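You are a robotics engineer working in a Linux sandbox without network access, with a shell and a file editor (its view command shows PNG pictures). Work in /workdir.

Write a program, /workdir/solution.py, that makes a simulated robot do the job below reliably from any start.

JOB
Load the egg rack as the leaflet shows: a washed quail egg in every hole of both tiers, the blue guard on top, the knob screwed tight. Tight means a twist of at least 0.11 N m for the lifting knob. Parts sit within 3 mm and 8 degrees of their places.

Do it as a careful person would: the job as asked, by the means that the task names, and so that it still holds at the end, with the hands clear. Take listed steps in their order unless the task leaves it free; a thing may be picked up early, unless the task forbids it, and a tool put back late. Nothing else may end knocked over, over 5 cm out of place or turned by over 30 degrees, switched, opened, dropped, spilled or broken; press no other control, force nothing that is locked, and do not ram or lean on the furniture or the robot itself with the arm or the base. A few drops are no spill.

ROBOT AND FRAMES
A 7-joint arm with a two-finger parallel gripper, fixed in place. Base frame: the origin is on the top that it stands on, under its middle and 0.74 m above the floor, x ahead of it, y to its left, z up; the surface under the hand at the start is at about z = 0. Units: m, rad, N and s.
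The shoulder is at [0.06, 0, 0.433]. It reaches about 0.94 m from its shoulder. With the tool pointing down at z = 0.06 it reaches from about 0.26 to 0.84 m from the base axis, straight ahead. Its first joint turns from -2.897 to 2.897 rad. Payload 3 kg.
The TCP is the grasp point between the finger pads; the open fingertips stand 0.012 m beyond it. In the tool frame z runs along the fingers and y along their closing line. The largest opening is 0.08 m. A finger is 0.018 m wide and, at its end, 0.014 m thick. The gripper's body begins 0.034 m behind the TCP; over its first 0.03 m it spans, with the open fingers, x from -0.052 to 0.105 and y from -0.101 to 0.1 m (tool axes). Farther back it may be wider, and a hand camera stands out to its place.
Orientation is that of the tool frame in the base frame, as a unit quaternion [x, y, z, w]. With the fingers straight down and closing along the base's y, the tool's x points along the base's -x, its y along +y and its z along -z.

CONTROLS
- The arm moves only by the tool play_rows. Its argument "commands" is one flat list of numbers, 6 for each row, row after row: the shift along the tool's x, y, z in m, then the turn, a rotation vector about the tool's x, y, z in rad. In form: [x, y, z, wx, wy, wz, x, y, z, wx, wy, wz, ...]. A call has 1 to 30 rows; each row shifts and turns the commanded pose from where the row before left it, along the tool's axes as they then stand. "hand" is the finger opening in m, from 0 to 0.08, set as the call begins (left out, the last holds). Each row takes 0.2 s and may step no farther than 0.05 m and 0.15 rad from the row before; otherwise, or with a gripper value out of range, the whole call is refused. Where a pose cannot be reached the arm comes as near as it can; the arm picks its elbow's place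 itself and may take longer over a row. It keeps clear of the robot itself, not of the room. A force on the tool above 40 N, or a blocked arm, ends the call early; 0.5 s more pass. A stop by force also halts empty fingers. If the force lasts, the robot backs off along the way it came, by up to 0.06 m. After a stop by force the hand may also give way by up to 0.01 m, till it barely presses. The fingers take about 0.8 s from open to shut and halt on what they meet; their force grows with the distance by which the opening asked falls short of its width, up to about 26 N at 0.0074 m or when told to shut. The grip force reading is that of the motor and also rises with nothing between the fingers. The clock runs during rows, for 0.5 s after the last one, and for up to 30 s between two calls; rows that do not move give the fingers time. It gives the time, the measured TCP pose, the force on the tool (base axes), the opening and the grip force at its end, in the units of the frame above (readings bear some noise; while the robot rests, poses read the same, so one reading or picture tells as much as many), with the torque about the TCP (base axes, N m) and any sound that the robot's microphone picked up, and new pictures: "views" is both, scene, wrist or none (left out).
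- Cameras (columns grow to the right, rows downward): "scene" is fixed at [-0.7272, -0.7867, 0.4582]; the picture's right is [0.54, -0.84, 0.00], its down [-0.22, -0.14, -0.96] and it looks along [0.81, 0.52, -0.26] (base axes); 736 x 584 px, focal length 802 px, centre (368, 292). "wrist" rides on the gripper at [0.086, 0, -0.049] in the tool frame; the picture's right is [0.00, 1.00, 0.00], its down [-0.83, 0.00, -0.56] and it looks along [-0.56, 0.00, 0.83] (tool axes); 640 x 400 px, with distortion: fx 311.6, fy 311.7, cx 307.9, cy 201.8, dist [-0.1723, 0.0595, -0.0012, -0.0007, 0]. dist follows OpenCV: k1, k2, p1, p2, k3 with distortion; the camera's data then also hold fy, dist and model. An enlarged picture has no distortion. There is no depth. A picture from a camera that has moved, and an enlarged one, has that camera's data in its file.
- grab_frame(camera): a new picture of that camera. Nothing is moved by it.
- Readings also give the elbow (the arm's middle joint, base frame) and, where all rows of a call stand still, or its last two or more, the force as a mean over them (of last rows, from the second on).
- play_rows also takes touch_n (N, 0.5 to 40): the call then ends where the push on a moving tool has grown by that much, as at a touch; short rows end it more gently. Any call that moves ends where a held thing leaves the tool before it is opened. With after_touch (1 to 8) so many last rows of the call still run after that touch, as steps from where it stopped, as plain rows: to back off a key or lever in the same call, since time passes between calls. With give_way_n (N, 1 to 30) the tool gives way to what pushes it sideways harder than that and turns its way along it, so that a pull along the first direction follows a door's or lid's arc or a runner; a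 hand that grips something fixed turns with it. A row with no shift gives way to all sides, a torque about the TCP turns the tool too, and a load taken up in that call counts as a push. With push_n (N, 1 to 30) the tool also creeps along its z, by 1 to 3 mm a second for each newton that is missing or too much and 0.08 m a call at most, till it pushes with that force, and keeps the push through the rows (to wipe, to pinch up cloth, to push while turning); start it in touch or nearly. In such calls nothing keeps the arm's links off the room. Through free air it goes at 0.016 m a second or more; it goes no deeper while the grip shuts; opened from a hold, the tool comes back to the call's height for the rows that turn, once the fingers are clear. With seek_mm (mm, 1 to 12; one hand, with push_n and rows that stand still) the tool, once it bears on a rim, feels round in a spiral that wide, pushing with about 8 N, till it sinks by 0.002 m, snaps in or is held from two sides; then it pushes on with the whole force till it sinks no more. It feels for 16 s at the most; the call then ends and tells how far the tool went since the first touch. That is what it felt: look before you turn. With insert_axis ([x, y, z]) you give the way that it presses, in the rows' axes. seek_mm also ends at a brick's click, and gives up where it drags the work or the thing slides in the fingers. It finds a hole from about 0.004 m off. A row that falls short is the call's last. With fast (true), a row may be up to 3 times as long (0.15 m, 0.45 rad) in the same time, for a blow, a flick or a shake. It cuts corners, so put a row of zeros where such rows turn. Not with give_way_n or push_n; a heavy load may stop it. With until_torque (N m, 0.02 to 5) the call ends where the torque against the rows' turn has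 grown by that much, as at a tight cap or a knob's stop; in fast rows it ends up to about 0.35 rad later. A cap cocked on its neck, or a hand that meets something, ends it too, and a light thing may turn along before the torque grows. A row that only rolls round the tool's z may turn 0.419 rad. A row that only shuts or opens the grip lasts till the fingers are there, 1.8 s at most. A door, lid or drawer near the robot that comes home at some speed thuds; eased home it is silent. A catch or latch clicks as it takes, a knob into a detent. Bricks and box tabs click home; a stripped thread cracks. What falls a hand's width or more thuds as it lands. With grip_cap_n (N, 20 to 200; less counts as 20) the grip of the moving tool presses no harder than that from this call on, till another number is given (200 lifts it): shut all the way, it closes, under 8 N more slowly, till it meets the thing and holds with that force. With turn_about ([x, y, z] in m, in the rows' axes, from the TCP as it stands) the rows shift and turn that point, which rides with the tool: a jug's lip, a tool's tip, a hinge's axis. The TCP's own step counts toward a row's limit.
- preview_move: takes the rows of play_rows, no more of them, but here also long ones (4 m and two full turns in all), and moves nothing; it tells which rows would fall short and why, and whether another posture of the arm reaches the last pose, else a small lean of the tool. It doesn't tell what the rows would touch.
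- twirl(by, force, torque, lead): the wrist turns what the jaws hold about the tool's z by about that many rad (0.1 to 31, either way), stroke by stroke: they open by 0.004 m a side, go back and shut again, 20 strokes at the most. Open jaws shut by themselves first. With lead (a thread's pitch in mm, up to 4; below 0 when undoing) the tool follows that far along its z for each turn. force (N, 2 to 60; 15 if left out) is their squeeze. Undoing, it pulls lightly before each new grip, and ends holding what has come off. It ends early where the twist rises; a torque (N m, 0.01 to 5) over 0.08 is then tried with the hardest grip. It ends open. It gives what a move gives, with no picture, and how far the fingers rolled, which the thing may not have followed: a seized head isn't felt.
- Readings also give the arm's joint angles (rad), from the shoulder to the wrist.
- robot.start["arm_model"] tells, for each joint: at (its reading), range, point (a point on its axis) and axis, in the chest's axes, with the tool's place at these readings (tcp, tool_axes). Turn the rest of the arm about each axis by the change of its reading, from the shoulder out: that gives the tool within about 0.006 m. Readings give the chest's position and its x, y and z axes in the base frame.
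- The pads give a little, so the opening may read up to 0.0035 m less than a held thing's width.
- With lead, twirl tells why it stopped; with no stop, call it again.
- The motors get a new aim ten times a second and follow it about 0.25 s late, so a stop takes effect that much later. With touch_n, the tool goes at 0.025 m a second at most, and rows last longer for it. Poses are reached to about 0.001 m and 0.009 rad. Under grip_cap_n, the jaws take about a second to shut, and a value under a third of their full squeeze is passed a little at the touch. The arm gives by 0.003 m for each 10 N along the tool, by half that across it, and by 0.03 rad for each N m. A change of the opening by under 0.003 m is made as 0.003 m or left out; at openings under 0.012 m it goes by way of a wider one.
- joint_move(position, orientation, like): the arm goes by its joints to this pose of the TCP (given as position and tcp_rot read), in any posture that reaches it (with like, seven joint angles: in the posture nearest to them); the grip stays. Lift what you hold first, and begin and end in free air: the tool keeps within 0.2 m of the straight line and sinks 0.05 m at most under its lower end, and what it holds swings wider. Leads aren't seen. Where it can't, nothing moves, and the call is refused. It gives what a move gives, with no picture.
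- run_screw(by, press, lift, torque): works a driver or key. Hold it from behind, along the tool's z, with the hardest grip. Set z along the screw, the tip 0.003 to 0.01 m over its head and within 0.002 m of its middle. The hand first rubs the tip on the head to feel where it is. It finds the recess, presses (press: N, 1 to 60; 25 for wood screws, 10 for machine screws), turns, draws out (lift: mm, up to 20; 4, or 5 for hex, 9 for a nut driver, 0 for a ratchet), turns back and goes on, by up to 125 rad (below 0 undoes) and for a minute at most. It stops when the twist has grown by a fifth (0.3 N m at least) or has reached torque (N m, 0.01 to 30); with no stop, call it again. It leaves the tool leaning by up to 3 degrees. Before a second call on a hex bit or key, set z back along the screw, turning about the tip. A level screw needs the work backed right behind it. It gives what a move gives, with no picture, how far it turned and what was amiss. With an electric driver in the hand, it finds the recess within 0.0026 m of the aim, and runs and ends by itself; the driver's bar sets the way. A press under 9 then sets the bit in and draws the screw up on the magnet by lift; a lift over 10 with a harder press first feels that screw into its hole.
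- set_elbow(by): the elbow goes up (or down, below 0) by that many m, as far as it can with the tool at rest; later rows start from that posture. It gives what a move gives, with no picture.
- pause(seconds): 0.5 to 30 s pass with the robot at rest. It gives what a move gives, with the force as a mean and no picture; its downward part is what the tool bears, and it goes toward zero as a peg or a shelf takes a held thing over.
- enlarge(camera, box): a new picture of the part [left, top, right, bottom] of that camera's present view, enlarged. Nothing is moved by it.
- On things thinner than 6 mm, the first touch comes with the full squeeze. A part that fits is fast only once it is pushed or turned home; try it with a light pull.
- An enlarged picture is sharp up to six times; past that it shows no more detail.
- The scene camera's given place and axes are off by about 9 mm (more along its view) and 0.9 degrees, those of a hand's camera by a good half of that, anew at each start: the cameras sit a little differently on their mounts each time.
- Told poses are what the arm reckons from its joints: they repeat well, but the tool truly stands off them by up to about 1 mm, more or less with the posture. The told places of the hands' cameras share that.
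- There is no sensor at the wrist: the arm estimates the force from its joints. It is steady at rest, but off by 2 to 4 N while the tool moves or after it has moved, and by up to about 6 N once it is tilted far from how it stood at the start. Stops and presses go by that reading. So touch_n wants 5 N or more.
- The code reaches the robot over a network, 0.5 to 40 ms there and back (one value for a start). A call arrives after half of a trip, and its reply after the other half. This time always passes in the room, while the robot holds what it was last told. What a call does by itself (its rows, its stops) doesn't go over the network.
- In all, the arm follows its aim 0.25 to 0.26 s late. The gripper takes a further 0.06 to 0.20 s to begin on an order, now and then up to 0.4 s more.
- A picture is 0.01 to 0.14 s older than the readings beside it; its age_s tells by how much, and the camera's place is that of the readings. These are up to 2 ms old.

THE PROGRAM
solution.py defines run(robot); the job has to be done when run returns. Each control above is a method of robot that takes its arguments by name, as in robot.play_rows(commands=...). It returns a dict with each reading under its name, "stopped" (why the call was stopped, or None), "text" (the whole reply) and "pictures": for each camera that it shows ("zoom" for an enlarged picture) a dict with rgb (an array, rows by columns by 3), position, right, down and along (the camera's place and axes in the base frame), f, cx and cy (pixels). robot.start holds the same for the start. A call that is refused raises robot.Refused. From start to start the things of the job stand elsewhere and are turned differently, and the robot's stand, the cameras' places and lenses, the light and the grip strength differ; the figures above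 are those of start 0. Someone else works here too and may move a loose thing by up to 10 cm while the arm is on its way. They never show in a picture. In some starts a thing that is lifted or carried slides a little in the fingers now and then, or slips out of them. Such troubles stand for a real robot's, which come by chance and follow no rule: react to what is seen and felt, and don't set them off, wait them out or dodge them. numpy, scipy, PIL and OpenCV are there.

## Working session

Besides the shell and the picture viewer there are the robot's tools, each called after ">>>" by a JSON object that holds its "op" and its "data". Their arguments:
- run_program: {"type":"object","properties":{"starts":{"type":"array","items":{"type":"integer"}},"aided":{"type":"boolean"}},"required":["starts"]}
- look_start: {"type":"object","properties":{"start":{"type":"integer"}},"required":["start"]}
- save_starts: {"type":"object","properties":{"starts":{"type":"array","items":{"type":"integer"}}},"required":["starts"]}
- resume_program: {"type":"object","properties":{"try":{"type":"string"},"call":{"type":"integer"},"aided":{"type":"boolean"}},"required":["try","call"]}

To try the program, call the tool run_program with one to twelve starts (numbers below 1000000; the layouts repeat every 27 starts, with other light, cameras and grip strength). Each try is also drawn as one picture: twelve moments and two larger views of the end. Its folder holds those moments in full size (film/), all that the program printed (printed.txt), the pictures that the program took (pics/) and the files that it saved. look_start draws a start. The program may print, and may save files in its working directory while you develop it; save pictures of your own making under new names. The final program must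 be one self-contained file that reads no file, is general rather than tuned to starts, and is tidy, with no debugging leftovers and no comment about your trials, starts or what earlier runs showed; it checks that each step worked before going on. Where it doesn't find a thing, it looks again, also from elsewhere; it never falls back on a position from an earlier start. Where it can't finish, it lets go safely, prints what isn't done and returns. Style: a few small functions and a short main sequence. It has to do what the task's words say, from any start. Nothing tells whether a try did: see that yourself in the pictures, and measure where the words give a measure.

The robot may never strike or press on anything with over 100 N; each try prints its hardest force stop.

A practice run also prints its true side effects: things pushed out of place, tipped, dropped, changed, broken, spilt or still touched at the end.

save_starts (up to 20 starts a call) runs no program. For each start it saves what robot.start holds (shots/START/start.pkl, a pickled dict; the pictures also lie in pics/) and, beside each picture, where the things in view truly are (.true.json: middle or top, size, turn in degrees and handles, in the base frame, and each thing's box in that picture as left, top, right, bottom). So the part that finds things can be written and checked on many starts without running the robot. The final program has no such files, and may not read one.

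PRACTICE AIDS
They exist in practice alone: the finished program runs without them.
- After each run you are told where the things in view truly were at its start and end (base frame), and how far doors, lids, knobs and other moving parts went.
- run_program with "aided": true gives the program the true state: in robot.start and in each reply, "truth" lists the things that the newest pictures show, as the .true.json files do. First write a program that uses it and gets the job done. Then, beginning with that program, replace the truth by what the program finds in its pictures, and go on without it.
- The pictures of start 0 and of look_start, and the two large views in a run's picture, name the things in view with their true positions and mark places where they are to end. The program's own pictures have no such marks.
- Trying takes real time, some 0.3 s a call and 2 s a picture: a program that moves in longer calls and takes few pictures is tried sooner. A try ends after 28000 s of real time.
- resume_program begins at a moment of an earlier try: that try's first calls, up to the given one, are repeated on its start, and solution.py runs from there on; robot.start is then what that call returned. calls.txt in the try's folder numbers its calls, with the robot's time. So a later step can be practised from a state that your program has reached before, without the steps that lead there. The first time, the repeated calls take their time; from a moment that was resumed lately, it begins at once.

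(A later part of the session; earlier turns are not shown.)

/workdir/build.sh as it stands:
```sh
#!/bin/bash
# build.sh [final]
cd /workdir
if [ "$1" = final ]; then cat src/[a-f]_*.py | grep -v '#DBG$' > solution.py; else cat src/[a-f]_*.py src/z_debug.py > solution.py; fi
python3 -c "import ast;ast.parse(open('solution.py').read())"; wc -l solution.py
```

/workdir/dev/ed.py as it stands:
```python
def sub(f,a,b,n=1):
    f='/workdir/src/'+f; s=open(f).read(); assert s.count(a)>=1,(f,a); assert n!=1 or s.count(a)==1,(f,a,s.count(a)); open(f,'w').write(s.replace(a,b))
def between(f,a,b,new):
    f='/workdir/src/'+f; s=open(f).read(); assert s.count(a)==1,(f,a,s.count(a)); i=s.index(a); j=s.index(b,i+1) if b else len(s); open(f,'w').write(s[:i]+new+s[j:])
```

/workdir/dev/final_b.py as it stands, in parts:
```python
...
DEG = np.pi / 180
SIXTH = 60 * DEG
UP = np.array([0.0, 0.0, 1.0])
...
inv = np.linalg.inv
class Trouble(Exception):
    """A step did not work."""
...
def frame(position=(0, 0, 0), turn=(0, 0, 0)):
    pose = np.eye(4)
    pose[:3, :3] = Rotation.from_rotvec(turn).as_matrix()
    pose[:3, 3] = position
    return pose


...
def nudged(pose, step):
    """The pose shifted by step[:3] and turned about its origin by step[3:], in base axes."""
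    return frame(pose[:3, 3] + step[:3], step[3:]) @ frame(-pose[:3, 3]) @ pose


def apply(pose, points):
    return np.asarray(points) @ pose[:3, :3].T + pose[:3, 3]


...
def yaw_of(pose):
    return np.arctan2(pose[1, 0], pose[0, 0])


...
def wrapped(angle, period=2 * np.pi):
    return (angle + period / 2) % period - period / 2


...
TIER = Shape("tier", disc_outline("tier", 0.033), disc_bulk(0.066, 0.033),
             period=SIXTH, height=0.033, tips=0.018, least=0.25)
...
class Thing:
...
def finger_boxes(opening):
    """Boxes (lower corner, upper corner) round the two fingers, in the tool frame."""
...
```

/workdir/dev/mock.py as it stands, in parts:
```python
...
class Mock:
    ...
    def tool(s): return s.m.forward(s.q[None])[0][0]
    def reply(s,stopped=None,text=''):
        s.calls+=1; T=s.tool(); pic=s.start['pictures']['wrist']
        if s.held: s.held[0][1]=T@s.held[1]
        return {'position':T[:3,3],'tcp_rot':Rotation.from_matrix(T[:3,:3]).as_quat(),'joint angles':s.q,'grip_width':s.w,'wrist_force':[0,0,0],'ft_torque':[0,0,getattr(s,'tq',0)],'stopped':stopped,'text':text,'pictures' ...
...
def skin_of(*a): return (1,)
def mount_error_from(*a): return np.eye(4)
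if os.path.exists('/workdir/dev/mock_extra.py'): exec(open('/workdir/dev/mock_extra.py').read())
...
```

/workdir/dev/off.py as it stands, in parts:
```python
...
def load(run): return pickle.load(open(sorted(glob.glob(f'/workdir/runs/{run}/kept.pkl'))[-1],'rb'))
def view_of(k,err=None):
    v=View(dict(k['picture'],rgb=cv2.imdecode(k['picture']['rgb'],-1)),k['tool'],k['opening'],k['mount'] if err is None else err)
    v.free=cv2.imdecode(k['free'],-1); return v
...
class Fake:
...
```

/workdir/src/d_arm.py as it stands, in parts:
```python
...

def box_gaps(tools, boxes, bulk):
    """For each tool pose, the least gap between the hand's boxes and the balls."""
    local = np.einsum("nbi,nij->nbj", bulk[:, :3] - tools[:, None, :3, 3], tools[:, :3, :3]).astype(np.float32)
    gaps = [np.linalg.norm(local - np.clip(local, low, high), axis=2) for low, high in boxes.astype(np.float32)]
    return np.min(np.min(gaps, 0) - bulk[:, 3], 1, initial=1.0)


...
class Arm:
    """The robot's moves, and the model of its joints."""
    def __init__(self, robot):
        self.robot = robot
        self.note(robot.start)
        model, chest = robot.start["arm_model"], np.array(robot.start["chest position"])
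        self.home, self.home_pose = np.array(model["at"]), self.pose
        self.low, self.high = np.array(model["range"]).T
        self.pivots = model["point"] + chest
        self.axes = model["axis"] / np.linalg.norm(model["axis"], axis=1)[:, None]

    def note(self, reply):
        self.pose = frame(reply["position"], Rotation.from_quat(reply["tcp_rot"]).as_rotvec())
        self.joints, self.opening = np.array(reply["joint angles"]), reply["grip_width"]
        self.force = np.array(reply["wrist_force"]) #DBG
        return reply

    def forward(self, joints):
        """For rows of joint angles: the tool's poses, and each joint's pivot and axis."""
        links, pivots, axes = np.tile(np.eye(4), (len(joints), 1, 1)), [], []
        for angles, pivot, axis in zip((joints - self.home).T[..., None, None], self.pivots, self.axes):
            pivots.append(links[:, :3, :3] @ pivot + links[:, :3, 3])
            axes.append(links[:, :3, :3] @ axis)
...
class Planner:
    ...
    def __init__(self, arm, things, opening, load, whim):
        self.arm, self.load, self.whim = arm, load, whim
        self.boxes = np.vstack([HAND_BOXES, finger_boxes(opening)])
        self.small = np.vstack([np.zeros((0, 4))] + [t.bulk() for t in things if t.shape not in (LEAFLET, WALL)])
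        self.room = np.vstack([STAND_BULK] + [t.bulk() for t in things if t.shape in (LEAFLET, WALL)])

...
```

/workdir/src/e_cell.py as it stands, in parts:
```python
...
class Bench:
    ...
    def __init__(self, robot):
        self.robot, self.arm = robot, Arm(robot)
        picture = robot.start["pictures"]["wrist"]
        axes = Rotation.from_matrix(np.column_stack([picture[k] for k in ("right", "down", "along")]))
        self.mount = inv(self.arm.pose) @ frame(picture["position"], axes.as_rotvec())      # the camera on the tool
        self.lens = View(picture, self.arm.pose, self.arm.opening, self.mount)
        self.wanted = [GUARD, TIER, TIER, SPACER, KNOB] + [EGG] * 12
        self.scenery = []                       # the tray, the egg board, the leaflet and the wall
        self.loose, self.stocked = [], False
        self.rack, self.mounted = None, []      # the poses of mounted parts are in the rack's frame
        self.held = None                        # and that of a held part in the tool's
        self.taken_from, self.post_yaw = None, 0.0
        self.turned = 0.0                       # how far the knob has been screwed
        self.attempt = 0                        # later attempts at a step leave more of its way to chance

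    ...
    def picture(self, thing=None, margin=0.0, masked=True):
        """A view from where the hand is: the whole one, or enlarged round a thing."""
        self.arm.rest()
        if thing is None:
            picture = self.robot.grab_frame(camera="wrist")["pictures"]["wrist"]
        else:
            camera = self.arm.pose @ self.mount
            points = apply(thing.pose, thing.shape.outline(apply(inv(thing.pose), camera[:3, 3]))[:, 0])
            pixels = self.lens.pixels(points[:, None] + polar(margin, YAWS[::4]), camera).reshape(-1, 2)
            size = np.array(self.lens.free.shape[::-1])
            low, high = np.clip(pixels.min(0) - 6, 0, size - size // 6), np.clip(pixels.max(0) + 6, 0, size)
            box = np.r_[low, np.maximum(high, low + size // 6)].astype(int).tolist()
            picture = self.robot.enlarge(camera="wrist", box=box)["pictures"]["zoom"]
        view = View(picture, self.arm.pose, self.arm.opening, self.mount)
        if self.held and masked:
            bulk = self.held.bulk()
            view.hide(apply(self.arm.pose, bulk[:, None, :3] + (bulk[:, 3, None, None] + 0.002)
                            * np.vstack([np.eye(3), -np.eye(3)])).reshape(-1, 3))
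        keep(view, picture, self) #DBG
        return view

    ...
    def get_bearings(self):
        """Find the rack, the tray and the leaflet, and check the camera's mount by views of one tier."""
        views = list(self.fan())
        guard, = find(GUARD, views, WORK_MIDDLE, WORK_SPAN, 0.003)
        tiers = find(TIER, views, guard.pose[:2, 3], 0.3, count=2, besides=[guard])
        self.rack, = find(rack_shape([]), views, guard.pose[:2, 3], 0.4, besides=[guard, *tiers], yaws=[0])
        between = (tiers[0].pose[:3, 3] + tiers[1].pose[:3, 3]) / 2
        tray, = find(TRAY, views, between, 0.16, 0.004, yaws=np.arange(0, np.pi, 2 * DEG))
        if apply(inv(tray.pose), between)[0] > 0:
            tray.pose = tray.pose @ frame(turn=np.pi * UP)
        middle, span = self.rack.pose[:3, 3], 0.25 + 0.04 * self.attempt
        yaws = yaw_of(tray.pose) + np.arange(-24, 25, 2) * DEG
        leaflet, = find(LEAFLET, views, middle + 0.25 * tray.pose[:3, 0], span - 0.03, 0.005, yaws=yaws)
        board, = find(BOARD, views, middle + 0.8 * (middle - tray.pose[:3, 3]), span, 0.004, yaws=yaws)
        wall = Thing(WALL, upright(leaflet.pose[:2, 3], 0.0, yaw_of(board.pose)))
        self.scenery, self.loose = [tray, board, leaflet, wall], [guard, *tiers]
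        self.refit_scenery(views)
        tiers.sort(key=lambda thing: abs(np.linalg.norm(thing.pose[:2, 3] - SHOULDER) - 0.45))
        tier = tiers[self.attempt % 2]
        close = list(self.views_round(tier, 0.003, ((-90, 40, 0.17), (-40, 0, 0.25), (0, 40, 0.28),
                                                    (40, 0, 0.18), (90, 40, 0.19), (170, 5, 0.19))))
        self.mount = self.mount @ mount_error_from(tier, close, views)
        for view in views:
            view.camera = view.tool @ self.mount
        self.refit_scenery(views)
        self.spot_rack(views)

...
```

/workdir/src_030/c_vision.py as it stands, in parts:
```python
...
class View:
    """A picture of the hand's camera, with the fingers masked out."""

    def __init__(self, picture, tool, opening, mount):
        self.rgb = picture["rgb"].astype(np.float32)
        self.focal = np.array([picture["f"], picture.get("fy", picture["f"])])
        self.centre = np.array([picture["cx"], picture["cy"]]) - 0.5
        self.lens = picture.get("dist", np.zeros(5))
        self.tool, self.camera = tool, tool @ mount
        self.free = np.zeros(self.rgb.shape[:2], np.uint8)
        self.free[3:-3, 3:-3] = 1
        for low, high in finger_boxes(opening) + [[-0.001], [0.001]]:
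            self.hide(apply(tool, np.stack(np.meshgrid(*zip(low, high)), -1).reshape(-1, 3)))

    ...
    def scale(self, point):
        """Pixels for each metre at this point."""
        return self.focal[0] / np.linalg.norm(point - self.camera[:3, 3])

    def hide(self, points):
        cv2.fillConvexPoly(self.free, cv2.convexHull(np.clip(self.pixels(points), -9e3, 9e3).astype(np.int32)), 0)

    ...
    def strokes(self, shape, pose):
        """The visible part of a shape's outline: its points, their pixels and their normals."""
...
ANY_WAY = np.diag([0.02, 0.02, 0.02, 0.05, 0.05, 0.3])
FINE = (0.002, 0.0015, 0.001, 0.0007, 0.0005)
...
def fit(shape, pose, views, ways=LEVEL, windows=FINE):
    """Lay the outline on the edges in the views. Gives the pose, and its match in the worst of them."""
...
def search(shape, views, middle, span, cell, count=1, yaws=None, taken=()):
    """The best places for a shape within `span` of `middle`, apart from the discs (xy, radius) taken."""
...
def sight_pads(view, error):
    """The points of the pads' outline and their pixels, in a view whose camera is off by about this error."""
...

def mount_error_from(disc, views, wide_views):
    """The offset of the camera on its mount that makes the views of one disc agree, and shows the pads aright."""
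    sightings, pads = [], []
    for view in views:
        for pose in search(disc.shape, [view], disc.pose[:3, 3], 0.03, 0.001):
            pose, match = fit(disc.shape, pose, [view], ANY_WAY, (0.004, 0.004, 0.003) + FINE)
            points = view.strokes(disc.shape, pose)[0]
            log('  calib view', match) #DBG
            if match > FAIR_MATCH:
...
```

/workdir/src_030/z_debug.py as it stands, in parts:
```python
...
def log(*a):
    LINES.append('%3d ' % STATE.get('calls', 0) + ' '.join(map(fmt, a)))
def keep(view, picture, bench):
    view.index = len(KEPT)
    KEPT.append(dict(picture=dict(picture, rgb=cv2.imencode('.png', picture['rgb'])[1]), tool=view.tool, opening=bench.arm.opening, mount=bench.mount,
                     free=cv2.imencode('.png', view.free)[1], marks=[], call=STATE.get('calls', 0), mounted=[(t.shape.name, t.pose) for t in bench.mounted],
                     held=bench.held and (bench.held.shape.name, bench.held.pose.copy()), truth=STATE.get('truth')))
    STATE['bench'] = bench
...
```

View /workdir/runs/056_start228/film.png

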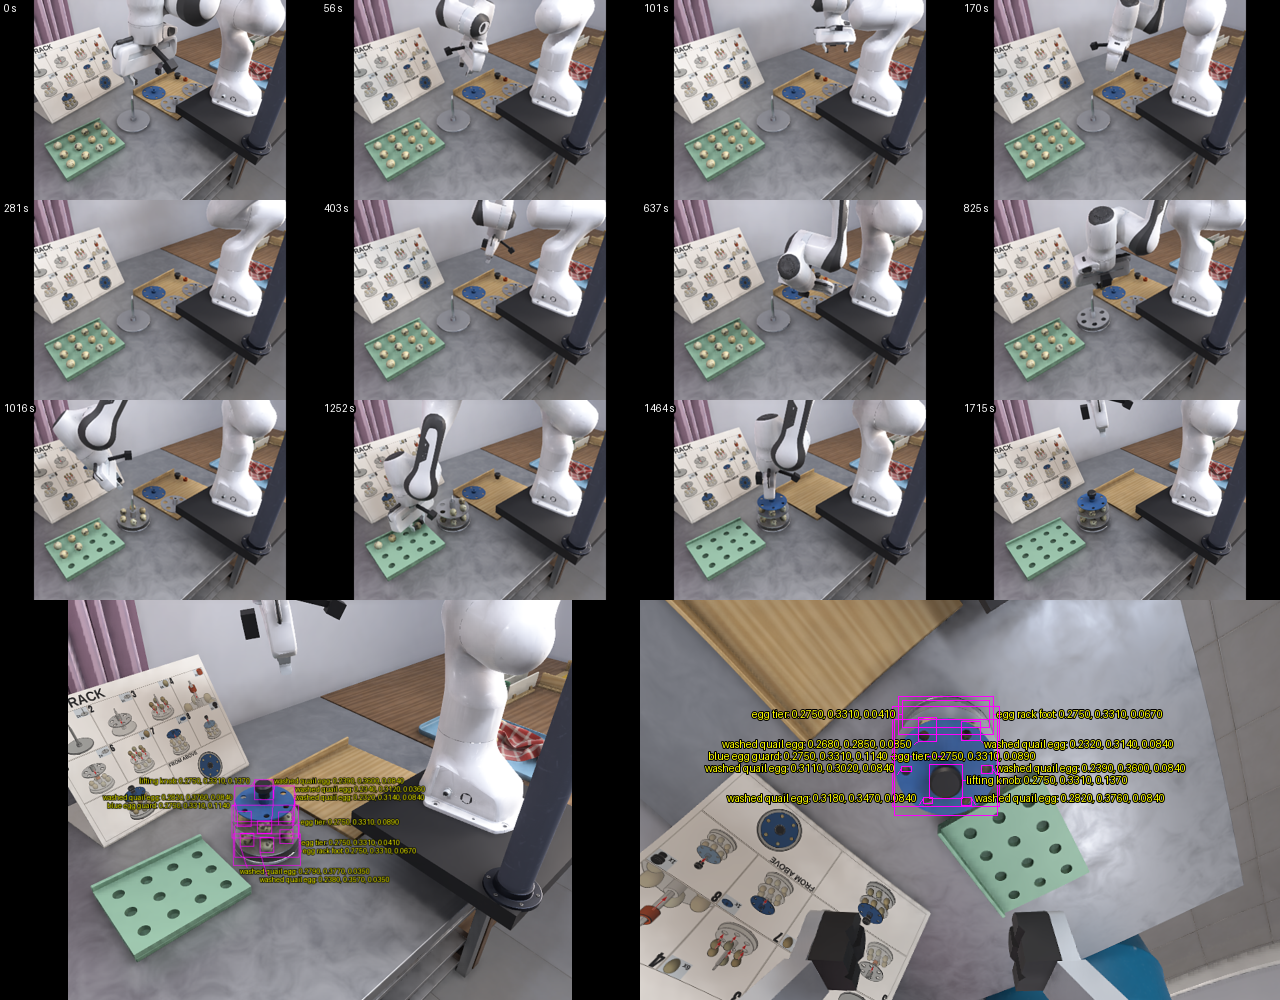

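```bash
cd /workdir && cat dev/ed.py && python3 - <<'EOF'
exec(open('/workdir/dev/ed.py').read())
sub('c_vision.py','''    def __init__(self, picture, tool, opening, mount):
''','''    def __init__(self, picture, arm, mount):
''')
sub('c_vision.py','''        self.tool, self.camera = tool, tool @ mount
''','''        self.joints, self.tool, self.camera = arm.joints, arm.pose, arm.pose @ mount
''')
sub('c_vision.py','''finger_boxes(opening) + [[-0.001], [0.001]]:
            self.hide(apply(tool, ''','''finger_boxes(arm.opening) + [[-0.001], [0.001]]:
            self.hide(apply(self.tool, ''')
between('c_vision.py','def mount_error_from(',None,'''def sight_disc(disc, views):
    """For each view that shows the disc clearly: the view, points of the disc's outline, and their pixels."""
    for view in views:
        for pose in search(disc.shape, [view], disc.pose[:3, 3], 0.03, 0.001):
            pose, match = fit(disc.shape, pose, [view], ANY_WAY, (0.004, 0.004, 0.003) + FINE)
            points = view.strokes(disc.shape, pose)[0]
            log('  calib view', match) #DBG
            if match > 0.75:
                turn = wrapped(yaw_of(disc.pose) - yaw_of(pose), SIXTH) + yaw_of(pose) - yaw_of(disc.pose)
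                yield view, apply(frame(turn=-turn * UP), points), view.pixels(apply(pose, points))


def calibrate(arm, disc, views, wide_views):
    """The offsets of the camera's mount and of the joints that make a disc's views agree and show the pads aright."""
    sightings, pads = list(sight_disc(disc, views)), []
    if len(sightings) < 4:
        raise Trouble("too few good views to check the camera by")
    joints = np.array([view.joints for view, _, _ in sightings])

    def misses(x):
        """x holds the mount's shift and turn, the joints' offsets, and the disc's shift and turn."""
        pose, error = nudged(disc.pose, np.r_[x[13:15], 0, 0, 0, x[15]]), frame(x[:3], x[3:6])
        seen = [(view, apply(inv(stray) @ pose, points), pixels, 1)
                for (view, points, pixels), stray in zip(sightings, arm.strays(joints, x[6:13]))] + pads
        return np.concatenate([(view.pixels(points, view.camera @ error) - pixels).ravel() * weight
                               / view.scale(points[0]) for view, points, pixels, weight in seen] + [1.7 * x[6:13]]) * 1000

    first = least_squares(misses, np.zeros(16), x_scale=0.001)
    log('calib first', np.sqrt(np.mean(first.fun ** 2)), np.sqrt(np.mean(first.fun[:-7] ** 2))) #DBG
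    if np.sqrt(np.mean(first.fun[:-7] ** 2)) > 0.6:
        raise Trouble("the views of the " + disc.shape.name + " do not agree")
    for view in wide_views:
        points, pixels = sight_pads(view, frame(first.x[:3], first.x[3:6]))
        pads += [(view, points, pixels, 4)] if len(points) else []
    x = least_squares(misses, first.x, x_scale=0.001).x
    log('calib rms', np.sqrt(np.mean(first.fun[:-7] ** 2)), len(sightings), len(pads), np.sqrt(np.mean(misses(x)[:-7] ** 2)), x[:3] * 1000, x[3:6] / DEG, x[6:13] / DEG) #DBG
    return frame(x[:3], x[3:6]), x[6:13]


''')
sub('d_arm.py','''        self.robot = robot
        self.note(robot.start)
        model, chest = robot.start["arm_model"], np.array(robot.start["chest position"])
        self.home, self.home_pose = np.array(model["at"]), self.pose
''','''        self.robot = robot
        model, chest = robot.start["arm_model"], np.array(robot.start["chest position"])
        self.home, self.home_pose = np.array(model["at"]), told_pose(robot.start)
''')
sub('d_arm.py','''axis=1)[:, None]

    def note(self, reply):
        self.pose = frame(reply["position"], Rotation.from_quat(reply["tcp_rot"]).as_rotvec())
        self.joints, self.opening = np.array(reply["joint angles"]), reply["grip_width"]
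        return reply
''','''axis=1)[:, None]
        self.offsets = np.zeros(7)          # how far the joints truly stand off their readings
        self.note(robot.start)

    def note(self, reply):
        self.joints, self.opening = np.array(reply["joint angles"]), reply["grip_width"]
        self.pose = self.strays(self.joints[None], self.offsets)[0] @ told_pose(reply)
        return reply

    def strays(self, joints, offsets):
        """For rows of joint angles: how these offsets displace the tool."""
        return self.forward(joints + offsets)[0] @ inv(self.forward(joints)[0])
''')
sub('d_arm.py','''def box_gaps(''','''def told_pose(reply):
    return frame(reply["position"], Rotation.from_quat(reply["tcp_rot"]).as_rotvec())


def box_gaps(''')
sub('e_cell.py','View(picture, self.arm.pose, self.arm.opening, self.mount)\n        self.wanted','View(picture, self.arm, self.mount)\n        self.wanted')
sub('e_cell.py','view = View(picture, self.arm.pose, self.arm.opening, self.mount)','view = View(picture, self.arm, self.mount)')
sub('e_cell.py','''        self.mount = self.mount @ mount_error_from(tier, close, views)
        for view in views:
''','''        error, offsets = calibrate(self.arm, tier, close, views)
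        self.mount, self.arm.offsets = self.mount @ error, self.arm.offsets + offsets
        for view in views:
            view.tool = self.arm.strays(view.joints[None], offsets)[0] @ view.tool
''')
sub('e_cell.py',"and check the camera's mount by views of one tier.","and calibrate the camera and the arm by views of one tier.")
sub('z_debug.py',"tool=view.tool, opening","tool=view.tool, joints=view.joints, opening")
EOF
sed -i "s/k\['tool'\],k\['opening'\],k\['mount'\] if err is None else err)/type('A',(),dict(pose=k['tool'],opening=k['opening'],joints=k.get('joints'))),k['mount'] if err is None else err)/" dev/off.py
sed -i "s/^def mount_error_from(\*a): return np.eye(4)/def calibrate(*a): return np.eye(4), np.zeros(7)/" dev/mock.py
./build.sh final; python3 dev/lint.py; python3 dev/mock.py 021_start29 | tail -5; grep -n "mount_error_from" src/*
```

```text
def sub(f,a,b,n=1):
    f='/workdir/src/'+f; s=open(f).read(); assert s.count(a)>=1,(f,a); assert n!=1 or s.count(a)==1,(f,a,s.count(a)); open(f,'w').write(s.replace(a,b))
def between(f,a,b,new):
    f='/workdir/src/'+f; s=open(f).read(); assert s.count(a)==1,(f,a,s.count(a)); i=s.index(a); j=s.index(b,i+1) if b else len(s); open(f,'w').write(s[:i]+new+s[j:])
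1662 solution.py
long 632 122
unused global calibrate
unused local pads_outline eye 246
unused local outline_scores score 560
src/e_cell.py:140:        self.mount = self.mount @ mount_error_from(tier, close, views)Traceback (most recent call last):
  File "<stdin>", line 59, in <module>
  File "<string>", line 2, in sub
AssertionError: ('/workdir/src/d_arm.py', 'axis=1)[:, None]\n\n    def note(self, reply):\n        self.pose = frame(reply["position"], Rotation.from_quat(reply["tcp_rot"]).as_rotvec())\n        self.joints, self.opening = np.array(reply["joint angles"]), reply["grip_width"]\n        return reply\n')
Traceback (most recent call last):
  File "/workdir/dev/mock.py", line 64, in <module>
    R=Mock(r); OUT=[]; t0=time.time()
  File "<string>", line 4, in _i
  File "/workdir/dev/mock.py", line 13, in __init__
    s.start=load(run)['start']; s.m=Arm(Fake(s.start)); s.q=s.m.joints; s.w=0.08; s.held=None; s.calls=0; s.things=[]; seen={}
                                    ~~~^^^^^^^^^^^^^^^
  File "/workdir/src/d_arm.py", line 54, in __init__
    self.home, self.home_pose = np.array(model["at"]), told_pose(robot.start)
                                                       ^^^^^^^^^
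NameError: name 'told_pose' is not defined
```

```bash
cd /workdir && sed -n 48,68p src/d_arm.py
```

```text
class Arm:
    """The robot's moves, and the model of its joints."""

    def __init__(self, robot):
        self.robot = robot
        model, chest = robot.start["arm_model"], np.array(robot.start["chest position"])
        self.home, self.home_pose = np.array(model["at"]), told_pose(robot.start)
        self.low, self.high = np.array(model["range"]).T
        self.pivots = model["point"] + chest
        self.axes = model["axis"] / np.linalg.norm(model["axis"], axis=1)[:, None]

    def note(self, reply):
        self.pose = frame(reply["position"], Rotation.from_quat(reply["tcp_rot"]).as_rotvec())
        self.joints, self.opening = np.array(reply["joint angles"]), reply["grip_width"]
        self.force = np.array(reply["wrist_force"]) #DBG
        return reply

    def forward(self, joints):
        """For rows of joint angles: the tool's poses, and each joint's pivot and axis."""
        links, pivots, axes = np.tile(np.eye(4), (len(joints), 1, 1)), [], []
        for angles, pivot, axis in zip((joints - self.home).T[..., None, None], self.pivots, self.axes):
```

```bash
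cd /workdir && python3 - <<'EOF'
exec(open('/workdir/dev/ed.py').read())
sub('d_arm.py','''axis=1)[:, None]

    def note(self, reply):
        self.pose = frame(reply["position"], Rotation.from_quat(reply["tcp_rot"]).as_rotvec())
        self.joints, self.opening = np.array(reply["joint angles"]), reply["grip_width"]
        self.force = np.array(reply["wrist_force"]) #DBG
        return reply
''','''axis=1)[:, None]
        self.offsets = np.zeros(7)          # how far the joints truly stand off their readings
        self.note(robot.start)

    def note(self, reply):
        self.joints, self.opening = np.array(reply["joint angles"]), reply["grip_width"]
        self.pose = self.strays(self.joints[None], self.offsets)[0] @ told_pose(reply)
        self.force = np.array(reply["wrist_force"]) #DBG
        return reply

    def strays(self, joints, offsets):
        """For rows of joint angles: how these offsets displace the tool."""
        return self.forward(joints + offsets)[0] @ inv(self.forward(joints)[0])
''')
sub('d_arm.py','''def box_gaps(''','''def told_pose(reply):
    return frame(reply["position"], Rotation.from_quat(reply["tcp_rot"]).as_rotvec())


def box_gaps(''')
sub('e_cell.py','View(picture, self.arm.pose, self.arm.opening, self.mount)\n        self.wanted','View(picture, self.arm, self.mount)\n        self.wanted')
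sub('e_cell.py','view = View(picture, self.arm.pose, self.arm.opening, self.mount)','view = View(picture, self.arm, self.mount)')
sub('e_cell.py','''        self.mount = self.mount @ mount_error_from(tier, close, views)
        for view in views:
''','''        error, offsets = calibrate(self.arm, tier, close, views)
        self.mount, self.arm.offsets = self.mount @ error, self.arm.offsets + offsets
        for view in views:
            view.tool = self.arm.strays(view.joints[None], offsets)[0] @ view.tool
''')
sub('e_cell.py',"and check the camera's mount by views of one tier.","and calibrate the camera and the arm by views of one tier.")
sub('z_debug.py',"tool=view.tool, opening","tool=view.tool, joints=view.joints, opening")
sub('c_vision.py','''        return np.concatenate([(view.pixels(points, view.camera @ error) - pixels).ravel() * weight
                               / view.scale(points[0]) for view, points, pixels, weight in seen] + [1.7 * x[6:13]]) * 1000
''','''        gaps = [(view.pixels(points, view.camera @ error) - pixels).ravel() * weight / view.scale(points[0])
                for view, points, pixels, weight in seen]
        return np.concatenate([*gaps, 1.7 * x[6:13]]) * 1000
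''')
EOF
./build.sh final; python3 dev/lint.py; python3 dev/mock.py 021_start29 | tail -5; grep -n "mount_error_from" src/*
cat > dev/jcal3.py <<'EOF'
exec(open('/workdir/dev/off.py').read())
def log(*a):
    if a[0]=='calib rms': print('  ',' '.join(map(fmt,a[1:])))
for run in sys.argv[1:]:
    D=load(run); K=D['kept']; arm=Arm(Fake(D['start'])); print(run); n=0
    while n<len(K):
        wide=[view_of(k) for k in K[n:n+5]]; n+=5; close=[]
        while n<len(K) and 'dist' not in K[n]['picture']: close.append(view_of(K[n])); n+=1
        P=np.mean([v.camera[:3,3]+v.camera[:3,2]*(0.013-v.camera[2,3])/v.camera[2,2] for v in close],0)
        tier=Thing(TIER,search(TIER,wide,P,0.05,0.002)[0]); t0=time.time()
        try: calibrate(arm,tier,close,wide)
        except Trouble as e: print(e)
EOF
python3 dev/jcal3.py 058_start225 058_start213 058_start118
```

```text
1675 solution.py
unused local pads_outline eye 246
unused local outline_scores score 560
    room (321.5 129.5 0.0 y0.0 t0.0) [34.47 6.08 0.00] 0.20 [0.72 0.52 -0.05 2.34 -0.27 1.05 -0.14]
The rack is loaded and its knob is tight.
021_start29 calls 685 28s t0.8/45 e1.4/10 e1.4/20 e1.0/10 e0.9/10 e0.9/10 e1.5/10 s2.1/15 t0.5/45 e1.9/10 e1.9/20 e1.5/20 e1.5/10 e1.3/10 e2.4/20 g1.1/0 k0.8/0
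058_start225
   0.13 6 5 0.14 [-0.62 6.97 2.70] [-0.13 -0.24 0.21] [-0.00 -0.02 0.13 -0.12 -0.06 0.34 0.01]
   0.16 6 5 0.17 [-0.65 6.88 2.70] [-0.17 -0.24 0.20] [0.00 0.05 0.08 -0.19 -0.11 0.38 0.00]
   0.11 6 5 0.14 [-0.86 7.01 2.69] [-0.12 -0.15 0.16] [0.00 -0.07 0.06 -0.09 -0.07 0.31 0.00]
058_start213
   0.10 6 5 0.14 [3.10 1.87 -9.93] [-0.13 -0.14 -0.29] [0.00 -0.02 -0.03 0.01 -0.00 -0.03 0.01]
   0.12 5 5 0.14 [3.35 1.83 -9.90] [-0.16 -0.26 -0.27] [-0.00 -0.02 -0.06 -0.01 0.03 -0.01 0.01]
   0.08 6 5 0.11 [3.21 1.68 -9.87] [-0.23 -0.19 -0.27] [0.00 0.05 0.04 0.02 -0.04 -0.02 0.01]
058_start118
   0.11 6 5 0.15 [-2.13 -5.81 -3.05] [0.22 0.32 -0.23] [0.00 0.05 0.01 -0.07 -0.02 0.01 0.00]
   0.12 5 5 0.17 [-2.16 -5.74 -3.08] [0.26 0.34 -0.23] [-0.00 -0.03 0.02 -0.02 -0.01 0.00 0.01]
   0.06 6 5 0.11 [-2.14 -5.71 -3.08] [0.27 0.33 -0.22] [-0.00 -0.00 -0.03 -0.04 0.01 0.02 -0.01]
```

```bash
cd /workdir && cp -r src src_031 && ./build.sh && cat dev/truth_tail.py | head -40 && cat dev/truth_tail.py >> solution.py
```

```text
1764 solution.py

def truth_line(bench):
    try:
        t = bench.robot.grab_frame(camera='scene')['truth'] + bench.robot.grab_frame(camera='wrist')['truth']
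        y = {x['name']: x for x in t}
        a = y['egg rack foot']; b = y.get('lifting knob', dict(centre=[0, 0, 0], yaw=a['yaw']))
        return 'rack %s %s knob %s rel %.0f eggs %s' % (a['centre'][:2], a['yaw'], b['centre'][2], (b['yaw'] - a['yaw']) % 360, max(x['tilt'] for x in t if 'quail' in x['name']))
    except Exception as e: return 'no truth ' + repr(e)

real_stroke = stroke
def stroke(bench, start, angle, **k):
    if bench.turned == 0: log('  TRUTH', truth_line(bench))
    out = real_stroke(bench, start, angle, **k)
    if bench.turned > 37: log('  TRUTH', truth_line(bench))
    return out
```

>>> {"op": "run_program", "data": {"starts": [225,228,63,102,222,224,210,213], "aided": true}}

```text
start 225: the program ran to its end; ended at 943 s after 709 calls; force stops 0; side effects: none; picture: runs/059_start225/film.png
truly, at the start (base frame, m): egg rack foot middle [0.376, -0.063, 0.067], turned -135.0 degrees; egg tier middle [0.213, -0.148, 0.027], turned -138.0 degrees; washed quail egg middle [0.527, 0.225, 0.03], turned -136.0 degrees; washed quail egg middle [0.49, 0.189, 0.03], turned -46.0 degrees; washed quail egg middle [0.453, 0.153, 0.03], turned 44.0 degrees; washed quail egg middle [0.416, 0.117, 0.03], turned 134.0 degrees; washed quail egg middle [0.564, 0.188, 0.03], turned -136.0 degrees; washed quail egg middle [0.526, 0.152, 0.03], turned -46.0 degrees; egg tier middle [0.094, -0.255, 0.027], turned -138.0 degrees; washed quail egg middle [0.489, 0.116, 0.03], turned 44.0 degrees; washed quail egg middle [0.452, 0.08, 0.03], turned 134.0 degrees; washed quail egg middle [0.6, 0.151, 0.03], turned -136.0 degrees; washed quail egg middle [0.563, 0.115, 0.03], turned -46.0 degrees; washed quail egg middle [0.526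, 0.079, 0.03], turned 44.0 degrees; washed quail egg middle [0.488, 0.042, 0.03], turned 134.0 degrees; orange spacer middle [0.233, -0.306, 0.018], turned -82.0 degrees
truly, at the end (base frame, m): egg rack foot middle [0.376, -0.063, 0.067], turned -135.0 degrees; egg tier middle [0.376, -0.063, 0.089], turned -136.0 degrees; washed quail egg middle [0.331, -0.05, 0.084], turned 86.0 degrees; washed quail egg middle [0.408, -0.031, 0.036], turned -71.0 degrees; washed quail egg middle [0.364, -0.019, 0.035], turned 96.0 degrees; washed quail egg middle [0.342, -0.095, 0.085], turned 165.0 degrees; egg tier middle [0.376, -0.063, 0.041], turned -75.0 degrees; washed quail egg middle [0.42, -0.075, 0.036], turned 108.0 degrees; washed quail egg middle [0.331, -0.052, 0.036], turned -122.0 degrees; washed quail egg middle [0.409, -0.031, 0.084], turned -99.0 degrees; washed quail egg middle [0.42, -0.076, 0.085], turned -25.0 degrees; washed quail egg middle [0.364, -0.018, 0.084], turned 128.0 degrees; washed quail egg middle [0.387, -0.108, 0.084], turned 128.0 degrees; blue egg guard middle [0.375, -0.063, 0.114], turned -137.0 degrees; lifting knob middle [0.376, -0.063, 0.137], turned 48.0 degrees; egg rack leaflet middle [0.67, -0.188, 0.133], turned -131.0 degrees
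The rack is loaded and its knob is tight.
mounted 17 real 713 s, cpu 73 s

start 228: the program ran to its end; ended at 973 s after 756 calls; force stops 0; side effects: none; picture: runs/059_start228/film.png
truly, at the start (base frame, m): egg rack foot middle [0.275, 0.331, 0.067], turned -91.0 degrees; egg tier middle [0.238, 0.121, 0.027], turned -85.0 degrees; washed quail egg middle [0.214, 0.628, 0.03], turned -90.0 degrees; washed quail egg middle [0.214, 0.576, 0.03], turned 0.0 degrees; washed quail egg middle [0.214, 0.524, 0.03], turned 90.0 degrees; washed quail egg middle [0.214, 0.472, 0.03], turned 180.0 degrees; washed quail egg middle [0.266, 0.628, 0.03], turned -90.0 degrees; washed quail egg middle [0.266, 0.576, 0.03], turned 0.0 degrees; egg tier middle [0.252, -0.038, 0.027], turned -85.0 degrees; washed quail egg middle [0.266, 0.524, 0.03], turned 90.0 degrees; washed quail egg middle [0.266, 0.472, 0.03], turned 180.0 degrees; washed quail egg middle [0.318, 0.628, 0.03], turned -90.0 degrees; washed quail egg middle [0.318, 0.576, 0.03], turned 0.0 degrees; washed quail egg middle [0.318, 0.524, 0.03], turned 90.0 degrees; washed quail egg middle [0.318, 0.472, 0.03], turned 180.0 degrees; orange spacer middle [0.35, -0.071, 0.018], turned 101.0 degrees
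truly, at the end (base frame, m): egg rack foot middle [0.276, 0.33, 0.067], turned -91.0 degrees; egg tier middle [0.275, 0.33, 0.089], turned -90.0 degrees; washed quail egg middle [0.273, 0.376, 0.035], turned -83.0 degrees; washed quail egg middle [0.237, 0.305, 0.036], turned -133.0 degrees; washed quail egg middle [0.275, 0.284, 0.084], turned -142.0 degrees; washed quail egg middle [0.235, 0.307, 0.085], turned 161.0 degrees; egg tier middle [0.276, 0.33, 0.041], turned -27.0 degrees; washed quail egg middle [0.234, 0.351, 0.036], turned 155.0 degrees; washed quail egg middle [0.315, 0.307, 0.085], turned 110.0 degrees; washed quail egg middle [0.235, 0.353, 0.085], turned -81.0 degrees; washed quail egg middle [0.275, 0.376, 0.084], turned 127.0 degrees; washed quail egg middle [0.315, 0.353, 0.085], turned -177.0 degrees; blue egg guard middle [0.275, 0.33, 0.114], turned -30.0 degrees; lifting knob middle [0.276, 0.33, 0.137], turned -92.0 degrees
The rack is loaded and its knob is tight.
mounted 17 real 729 s, cpu 75 s

start 63: the program ran to its end; ended at 1120 s after 865 calls; force stops 0; side effects: none; picture: runs/059_start63/film.png
truly, at the start (base frame, m): egg rack foot middle [0.376, -0.063, 0.067], turned -135.0 degrees; egg tier middle [0.213, -0.148, 0.027], turned -138.0 degrees; washed quail egg middle [0.527, 0.225, 0.03], turned -136.0 degrees; washed quail egg middle [0.49, 0.189, 0.03], turned -46.0 degrees; washed quail egg middle [0.453, 0.153, 0.03], turned 44.0 degrees; washed quail egg middle [0.416, 0.117, 0.03], turned 134.0 degrees; washed quail egg middle [0.564, 0.188, 0.03], turned -136.0 degrees; washed quail egg middle [0.526, 0.152, 0.03], turned -46.0 degrees; egg tier middle [0.094, -0.255, 0.027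], turned -138.0 degrees; washed quail egg middle [0.489, 0.116, 0.03], turned 44.0 degrees; washed quail egg middle [0.452, 0.08, 0.03], turned 134.0 degrees; washed quail egg middle [0.6, 0.151, 0.03], turned -136.0 degrees; washed quail egg middle [0.563, 0.115, 0.03], turned -46.0 degrees; washed quail egg middle [0.526, 0.079, 0.03], turned 44.0 degrees; washed quail egg middle [0.488, 0.042, 0.03], turned 134.0 degrees; orange spacer middle [0.233, -0.306, 0.018], turned -82.0 degrees
truly, at the end (base frame, m): egg rack foot middle [0.375, -0.063, 0.067], turned -133.0 degrees; egg tier middle [0.375, -0.063, 0.089], turned -133.0 degrees; washed quail egg middle [0.33, -0.052, 0.085], turned -21.0 degrees; washed quail egg middle [0.409, -0.032, 0.035], turned -81.0 degrees; washed quail egg middle [0.419, -0.076, 0.035], turned -171.0 degrees; egg tier middle [0.375, -0.063, 0.041], turned -77.0 degrees; washed quail egg middle [0.343, -0.096, 0.084], turned -12.0 degrees; washed quail egg middle [0.365, -0.018, 0.035], turned -177.0 degrees; washed quail egg middle [0.388, -0.107, 0.085], turned -164.0 degrees; washed quail egg middle [0.407, -0.029, 0.084], turned -12.0 degrees; washed quail egg middle [0.362, -0.019, 0.084], turned 132.0 degrees; washed quail egg middle [0.42, -0.073, 0.085], turned -152.0 degrees; blue egg guard middle [0.375, -0.063, 0.114], turned 166.0 degrees; lifting knob middle [0.375, -0.063, 0.137], turned -37.0 degrees; egg rack leaflet middle [0.67, -0.188, 0.133], turned -131.0 degrees; green egg board middle [0.511, 0.13, 0.016], turned -136.0 degrees
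The rack is loaded and its knob is tight.
mounted 17 real 788 s, cpu 86 s

start 102: the program ran to its end; ended at 994 s after 760 calls; force stops 0; side effects: none; picture: runs/059_start102/film.png
truly, at the start (base frame, m): egg rack foot middle [0.327, 0.331, 0.067], turned 162.0 degrees; egg tier middle [0.256, 0.127, 0.027], turned -90.0 degrees; washed quail egg middle [0.214, 0.642, 0.03], turned -91.0 degrees; washed quail egg middle [0.213, 0.59, 0.03], turned -1.0 degrees; washed quail egg middle [0.212, 0.538, 0.03], turned 89.0 degrees; washed quail egg middle [0.211, 0.486, 0.03], turned 179.0 degrees; washed quail egg middle [0.266, 0.641, 0.03], turned -91.0 degrees; washed quail egg middle [0.265, 0.589, 0.03], turned -1.0 degrees; egg tier middle [0.256, -0.033, 0.027], turned -90.0 degrees; washed quail egg middle [0.264, 0.537, 0.03], turned 89.0 degrees; washed quail egg middle [0.263, 0.485, 0.03], turned 179.0 degrees; washed quail egg middle [0.318, 0.64, 0.03], turned -91.0 degrees; washed quail egg middle [0.317, 0.588, 0.03], turned -1.0 degrees; washed quail egg middle [0.316, 0.536, 0.03], turned 89.0 degrees; washed quail egg middle [0.315, 0.484, 0.03], turned 179.0 degrees; orange spacer middle [0.413, -0.012, 0.018], turned 109.0 degrees
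truly, at the end (base frame, m): egg rack foot middle [0.327, 0.331, 0.067], turned 163.0 degrees; egg tier middle [0.327, 0.331, 0.041], turned -19.0 degrees; washed quail egg middle [0.318, 0.376, 0.035], turned 16.0 degrees; washed quail egg middle [0.335, 0.286, 0.084], turned 17.0 degrees; washed quail egg middle [0.292, 0.301, 0.085], turned 162.0 degrees; egg tier middle [0.327, 0.331, 0.089], turned -20.0 degrees; washed quail egg middle [0.283, 0.346, 0.035], turned 155.0 degrees; washed quail egg middle [0.319, 0.376, 0.085], turned 40.0 degrees; washed quail egg middle [0.37, 0.315, 0.084], turned -158.0 degrees; washed quail egg middle [0.284, 0.347, 0.084], turned -162.0 degrees; washed quail egg middle [0.362, 0.361, 0.085], turned 71.0 degrees; blue egg guard middle [0.327, 0.331, 0.114], turned 161.0 degrees; lifting knob middle [0.327, 0.331, 0.137], turned 171.0 degrees; egg rack leaflet middle [0.596, 0.277, 0.133], turned -87.0 degrees; tier board middle [0.321, 0.048, 0.016], turned -90.0 degrees
The rack is loaded and its knob is tight.
mounted 17 real 729 s, cpu 73 s

start 222: the program ran to its end; ended at 1045 s after 776 calls; force stops 0; side effects: none; picture: runs/059_start222/film.png
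truly, at the start (base frame, m): egg rack foot middle [0.382, 0.089, 0.067], turned 91.0 degrees; egg tier middle [0.253, -0.092, 0.027], turned -89.0 degrees; washed quail egg middle [0.214, 0.378, 0.03], turned -90.0 degrees; washed quail egg middle [0.214, 0.326, 0.03], turned 0.0 degrees; washed quail egg middle [0.214, 0.274, 0.03], turned 90.0 degrees; washed quail egg middle [0.214, 0.222, 0.03], turned 180.0 degrees; washed quail egg middle [0.266, 0.378, 0.03], turned -90.0 degrees; washed quail egg middle [0.266, 0.326, 0.03], turned 0.0 degrees; egg tier middle [0.255, -0.252, 0.027], turned -89.0 degrees; washed quail egg middle [0.266, 0.274, 0.03], turned 90.0 degrees; washed quail egg middle [0.266, 0.222, 0.03], turned 180.0 degrees; washed quail egg middle [0.318, 0.378, 0.03], turned -90.0 degrees; washed quail egg middle [0.318, 0.326, 0.03], turned 0.0 degrees; washed quail egg middle [0.318, 0.274, 0.03], turned 90.0 degrees; washed quail egg middle [0.318, 0.222, 0.03], turned 180.0 degrees; orange spacer middle [0.375, -0.193, 0.018], turned -1.0 degrees
truly, at the end (base frame, m): egg rack foot middle [0.382, 0.089, 0.067], turned 92.0 degrees; egg tier middle [0.382, 0.089, 0.089], turned 33.0 degrees; washed quail egg middle [0.343, 0.065, 0.035], turned 27.0 degrees; washed quail egg middle [0.383, 0.043, 0.036], turned -74.0 degrees; washed quail egg middle [0.344, 0.063, 0.085], turned -91.0 degrees; washed quail egg middle [0.421, 0.114, 0.085], turned 48.0 degrees; washed quail egg middle [0.342, 0.111, 0.036], turned -26.0 degrees; washed quail egg middle [0.423, 0.067, 0.035], turned -21.0 degrees; egg tier middle [0.382, 0.089, 0.041], turned 31.0 degrees; washed quail egg middle [0.384, 0.043, 0.085], turned 140.0 degrees; washed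 quail egg middle [0.423, 0.067, 0.084], turned -70.0 degrees; washed quail egg middle [0.38, 0.135, 0.085], turned 34.0 degrees; washed quail egg middle [0.341, 0.11, 0.085], turned -166.0 degrees; blue egg guard middle [0.382, 0.088, 0.114], turned -30.0 degrees; lifting knob middle [0.382, 0.089, 0.137], turned -147.0 degrees; egg rack leaflet middle [0.616, 0.135, 0.133], turned -80.0 degrees
The rack is loaded and its knob is tight.
mounted 17 real 752 s, cpu 78 s

start 224: the program ran to its end; ended at 989 s after 743 calls; force stops 0; side effects: none; picture: runs/059_start224/film.png
truly, at the start (base frame, m): egg rack foot middle [0.327, -0.157, 0.067], turned 135.0 degrees; egg tier middle [0.131, -0.214, 0.027], turned -141.0 degrees; washed quail egg middle [0.458, 0.152, 0.03], turned -136.0 degrees; washed quail egg middle [0.421, 0.116, 0.03], turned -46.0 degrees; washed quail egg middle [0.383, 0.08, 0.03], turned 44.0 degrees; washed quail egg middle [0.345, 0.044, 0.03], turned 134.0 degrees; washed quail egg middle [0.494, 0.115, 0.03], turned -136.0 degrees; washed quail egg middle [0.457, 0.079, 0.03], turned -46.0 degrees; egg tier middle [0.007, -0.315, 0.027], turned -141.0 degrees; washed quail egg middle [0.419, 0.043, 0.03], turned 44.0 degrees; washed quail egg middle [0.382, 0.007, 0.03], turned 134.0 degrees; washed quail egg middle [0.53, 0.078, 0.03], turned -136.0 degrees; washed quail egg middle [0.493, 0.041, 0.03], turned -46.0 degrees; washed quail egg middle [0.455, 0.006, 0.03], turned 44.0 degrees; washed quail egg middle [0.418, -0.031, 0.03], turned 134.0 degrees; orange spacer middle [0.116, -0.414, 0.018], turned 19.0 degrees
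truly, at the end (base frame, m): egg rack foot middle [0.327, -0.157, 0.067], turned 135.0 degrees; egg tier middle [0.327, -0.157, 0.089], turned -45.0 degrees; washed quail egg middle [0.371, -0.143, 0.035], turned 174.0 degrees; washed quail egg middle [0.294, -0.125, 0.084], turned 124.0 degrees; washed quail egg middle [0.283, -0.169, 0.085], turned 11.0 degrees; egg tier middle [0.327, -0.157, 0.041], turned -42.0 degrees; washed quail egg middle [0.293, -0.127, 0.036], turned -126.0 degrees; washed quail egg middle [0.337, -0.112, 0.035], turned 174.0 degrees; washed quail egg middle [0.36, -0.189, 0.084], turned -142.0 degrees; washed quail egg middle [0.371, -0.145, 0.084], turned -3.0 degrees; washed quail egg middle [0.315, -0.201, 0.085], turned 111.0 degrees; washed quail egg middle [0.338, -0.113, 0.085], turned -136.0 degrees; blue egg guard middle [0.327, -0.157, 0.114], turned -108.0 degrees; lifting knob middle [0.327, -0.157, 0.137], turned 101.0 degrees; egg rack leaflet middle [0.553, -0.274, 0.133], turned -137.0 degrees
The rack is loaded and its knob is tight.
mounted 17 real 738 s, cpu 76 s

start 210: the program ran to its end; ended at 1328 s after 1045 calls; force stops 0; side effects: none; picture: runs/059_start210/film.png
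truly, at the start (base frame, m): egg rack foot middle [0.327, 0.331, 0.067], turned 162.0 degrees; egg tier middle [0.256, 0.127, 0.027], turned -90.0 degrees; washed quail egg middle [0.214, 0.642, 0.03], turned -91.0 degrees; washed quail egg middle [0.213, 0.59, 0.03], turned -1.0 degrees; washed quail egg middle [0.212, 0.538, 0.03], turned 89.0 degrees; washed quail egg middle [0.211, 0.486, 0.03], turned 179.0 degrees; washed quail egg middle [0.266, 0.641, 0.03], turned -91.0 degrees; washed quail egg middle [0.265, 0.589, 0.03], turned -1.0 degrees; egg tier middle [0.256, -0.033, 0.027], turned -90.0 degrees; washed quail egg middle [0.264, 0.537, 0.03], turned 89.0 degrees; washed quail egg middle [0.263, 0.485, 0.03], turned 179.0 degrees; washed quail egg middle [0.318, 0.64, 0.03], turned -91.0 degrees; washed quail egg middle [0.317, 0.588, 0.03], turned -1.0 degrees; washed quail egg middle [0.316, 0.536, 0.03], turned 89.0 degrees; washed quail egg middle [0.315, 0.484, 0.03], turned 179.0 degrees; orange spacer middle [0.413, -0.012, 0.018], turned 109.0 degrees
truly, at the end (base frame, m): egg rack foot middle [0.327, 0.331, 0.067], turned 162.0 degrees; egg tier middle [0.326, 0.331, 0.041], turned -76.0 degrees; washed quail egg middle [0.293, 0.301, 0.085], turned 95.0 degrees; washed quail egg middle [0.282, 0.344, 0.036], turned 163.0 degrees; washed quail egg middle [0.336, 0.286, 0.084], turned 18.0 degrees; washed quail egg middle [0.315, 0.376, 0.035], turned 11.0 degrees; egg tier middle [0.327, 0.331, 0.089], turned -18.0 degrees; washed quail egg middle [0.294, 0.299, 0.036], turned -44.0 degrees; washed quail egg middle [0.317, 0.376, 0.084], turned 155.0 degrees; washed quail egg middle [0.37, 0.317, 0.084], turned -24.0 degrees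; washed quail egg middle [0.283, 0.345, 0.084], turned -155.0 degrees; washed quail egg middle [0.361, 0.362, 0.084], turned -162.0 degrees; blue egg guard middle [0.326, 0.331, 0.114], turned -79.0 degrees; lifting knob middle [0.327, 0.331, 0.137], turned 177.0 degrees; egg rack leaflet middle [0.595, 0.277, 0.133], turned -87.0 degrees
The rack is loaded and its knob is tight.
mounted 17 real 928 s, cpu 120 s

start 213: the program ran to its end; ended at 1010 s after 750 calls; force stops 0; side effects: none; picture: runs/059_start213/film.png
truly, at the start (base frame, m): egg rack foot middle [0.302, 0.219, 0.067], turned 96.0 degrees; egg tier middle [0.246, 0.03, 0.027], turned -87.0 degrees; washed quail egg middle [0.214, 0.528, 0.03], turned -90.0 degrees; washed quail egg middle [0.214, 0.476, 0.03], turned 0.0 degrees; washed quail egg middle [0.214, 0.424, 0.03], turned 90.0 degrees; washed quail egg middle [0.214, 0.372, 0.03], turned 180.0 degrees; washed quail egg middle [0.266, 0.528, 0.03], turned -90.0 degrees; washed quail egg middle [0.266, 0.476, 0.03], turned 0.0 degrees; egg tier middle [0.255, -0.13, 0.027], turned -87.0 degrees; washed quail egg middle [0.266, 0.424, 0.03], turned 90.0 degrees; washed quail egg middle [0.266, 0.372, 0.03], turned 180.0 degrees; washed quail egg middle [0.318, 0.528, 0.03], turned -90.0 degrees; washed quail egg middle [0.318, 0.476, 0.03], turned 0.0 degrees; washed quail egg middle [0.318, 0.424, 0.03], turned 90.0 degrees; washed quail egg middle [0.318, 0.372, 0.03], turned 180.0 degrees; orange spacer middle [0.371, -0.148, 0.018], turned 180.0 degrees
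truly, at the end (base frame, m): egg rack foot middle [0.302, 0.218, 0.067], turned 98.0 degrees; egg tier middle [0.302, 0.218, 0.089], turned -84.0 degrees; washed quail egg middle [0.264, 0.191, 0.085], turned 145.0 degrees; washed quail egg middle [0.263, 0.192, 0.036], turned -152.0 degrees; washed quail egg middle [0.305, 0.172, 0.035], turned 104.0 degrees; washed quail egg middle [0.307, 0.173, 0.084], turned 92.0 degrees; egg tier middle [0.302, 0.218, 0.041], turned -26.0 degrees; washed quail egg middle [0.297, 0.264, 0.084], turned -45.0 degrees; washed quail egg middle [0.344, 0.2, 0.084], turned 36.0 degrees; washed quail egg middle [0.26, 0.237, 0.084], turned -177.0 degrees; washed quail egg middle [0.339, 0.246, 0.084], turned 130.0 degrees; blue egg guard middle [0.302, 0.218, 0.114], turned -23.0 degrees; lifting knob middle [0.302, 0.218, 0.137], turned -108.0 degrees; egg rack leaflet middle [0.603, 0.197, 0.133], turned -85.0 degrees; green egg board middle [0.271, 0.448, 0.016], turned -90.0 degrees
The rack is loaded and its knob is tight.
mounted 17 real 741 s, cpu 78 s
```

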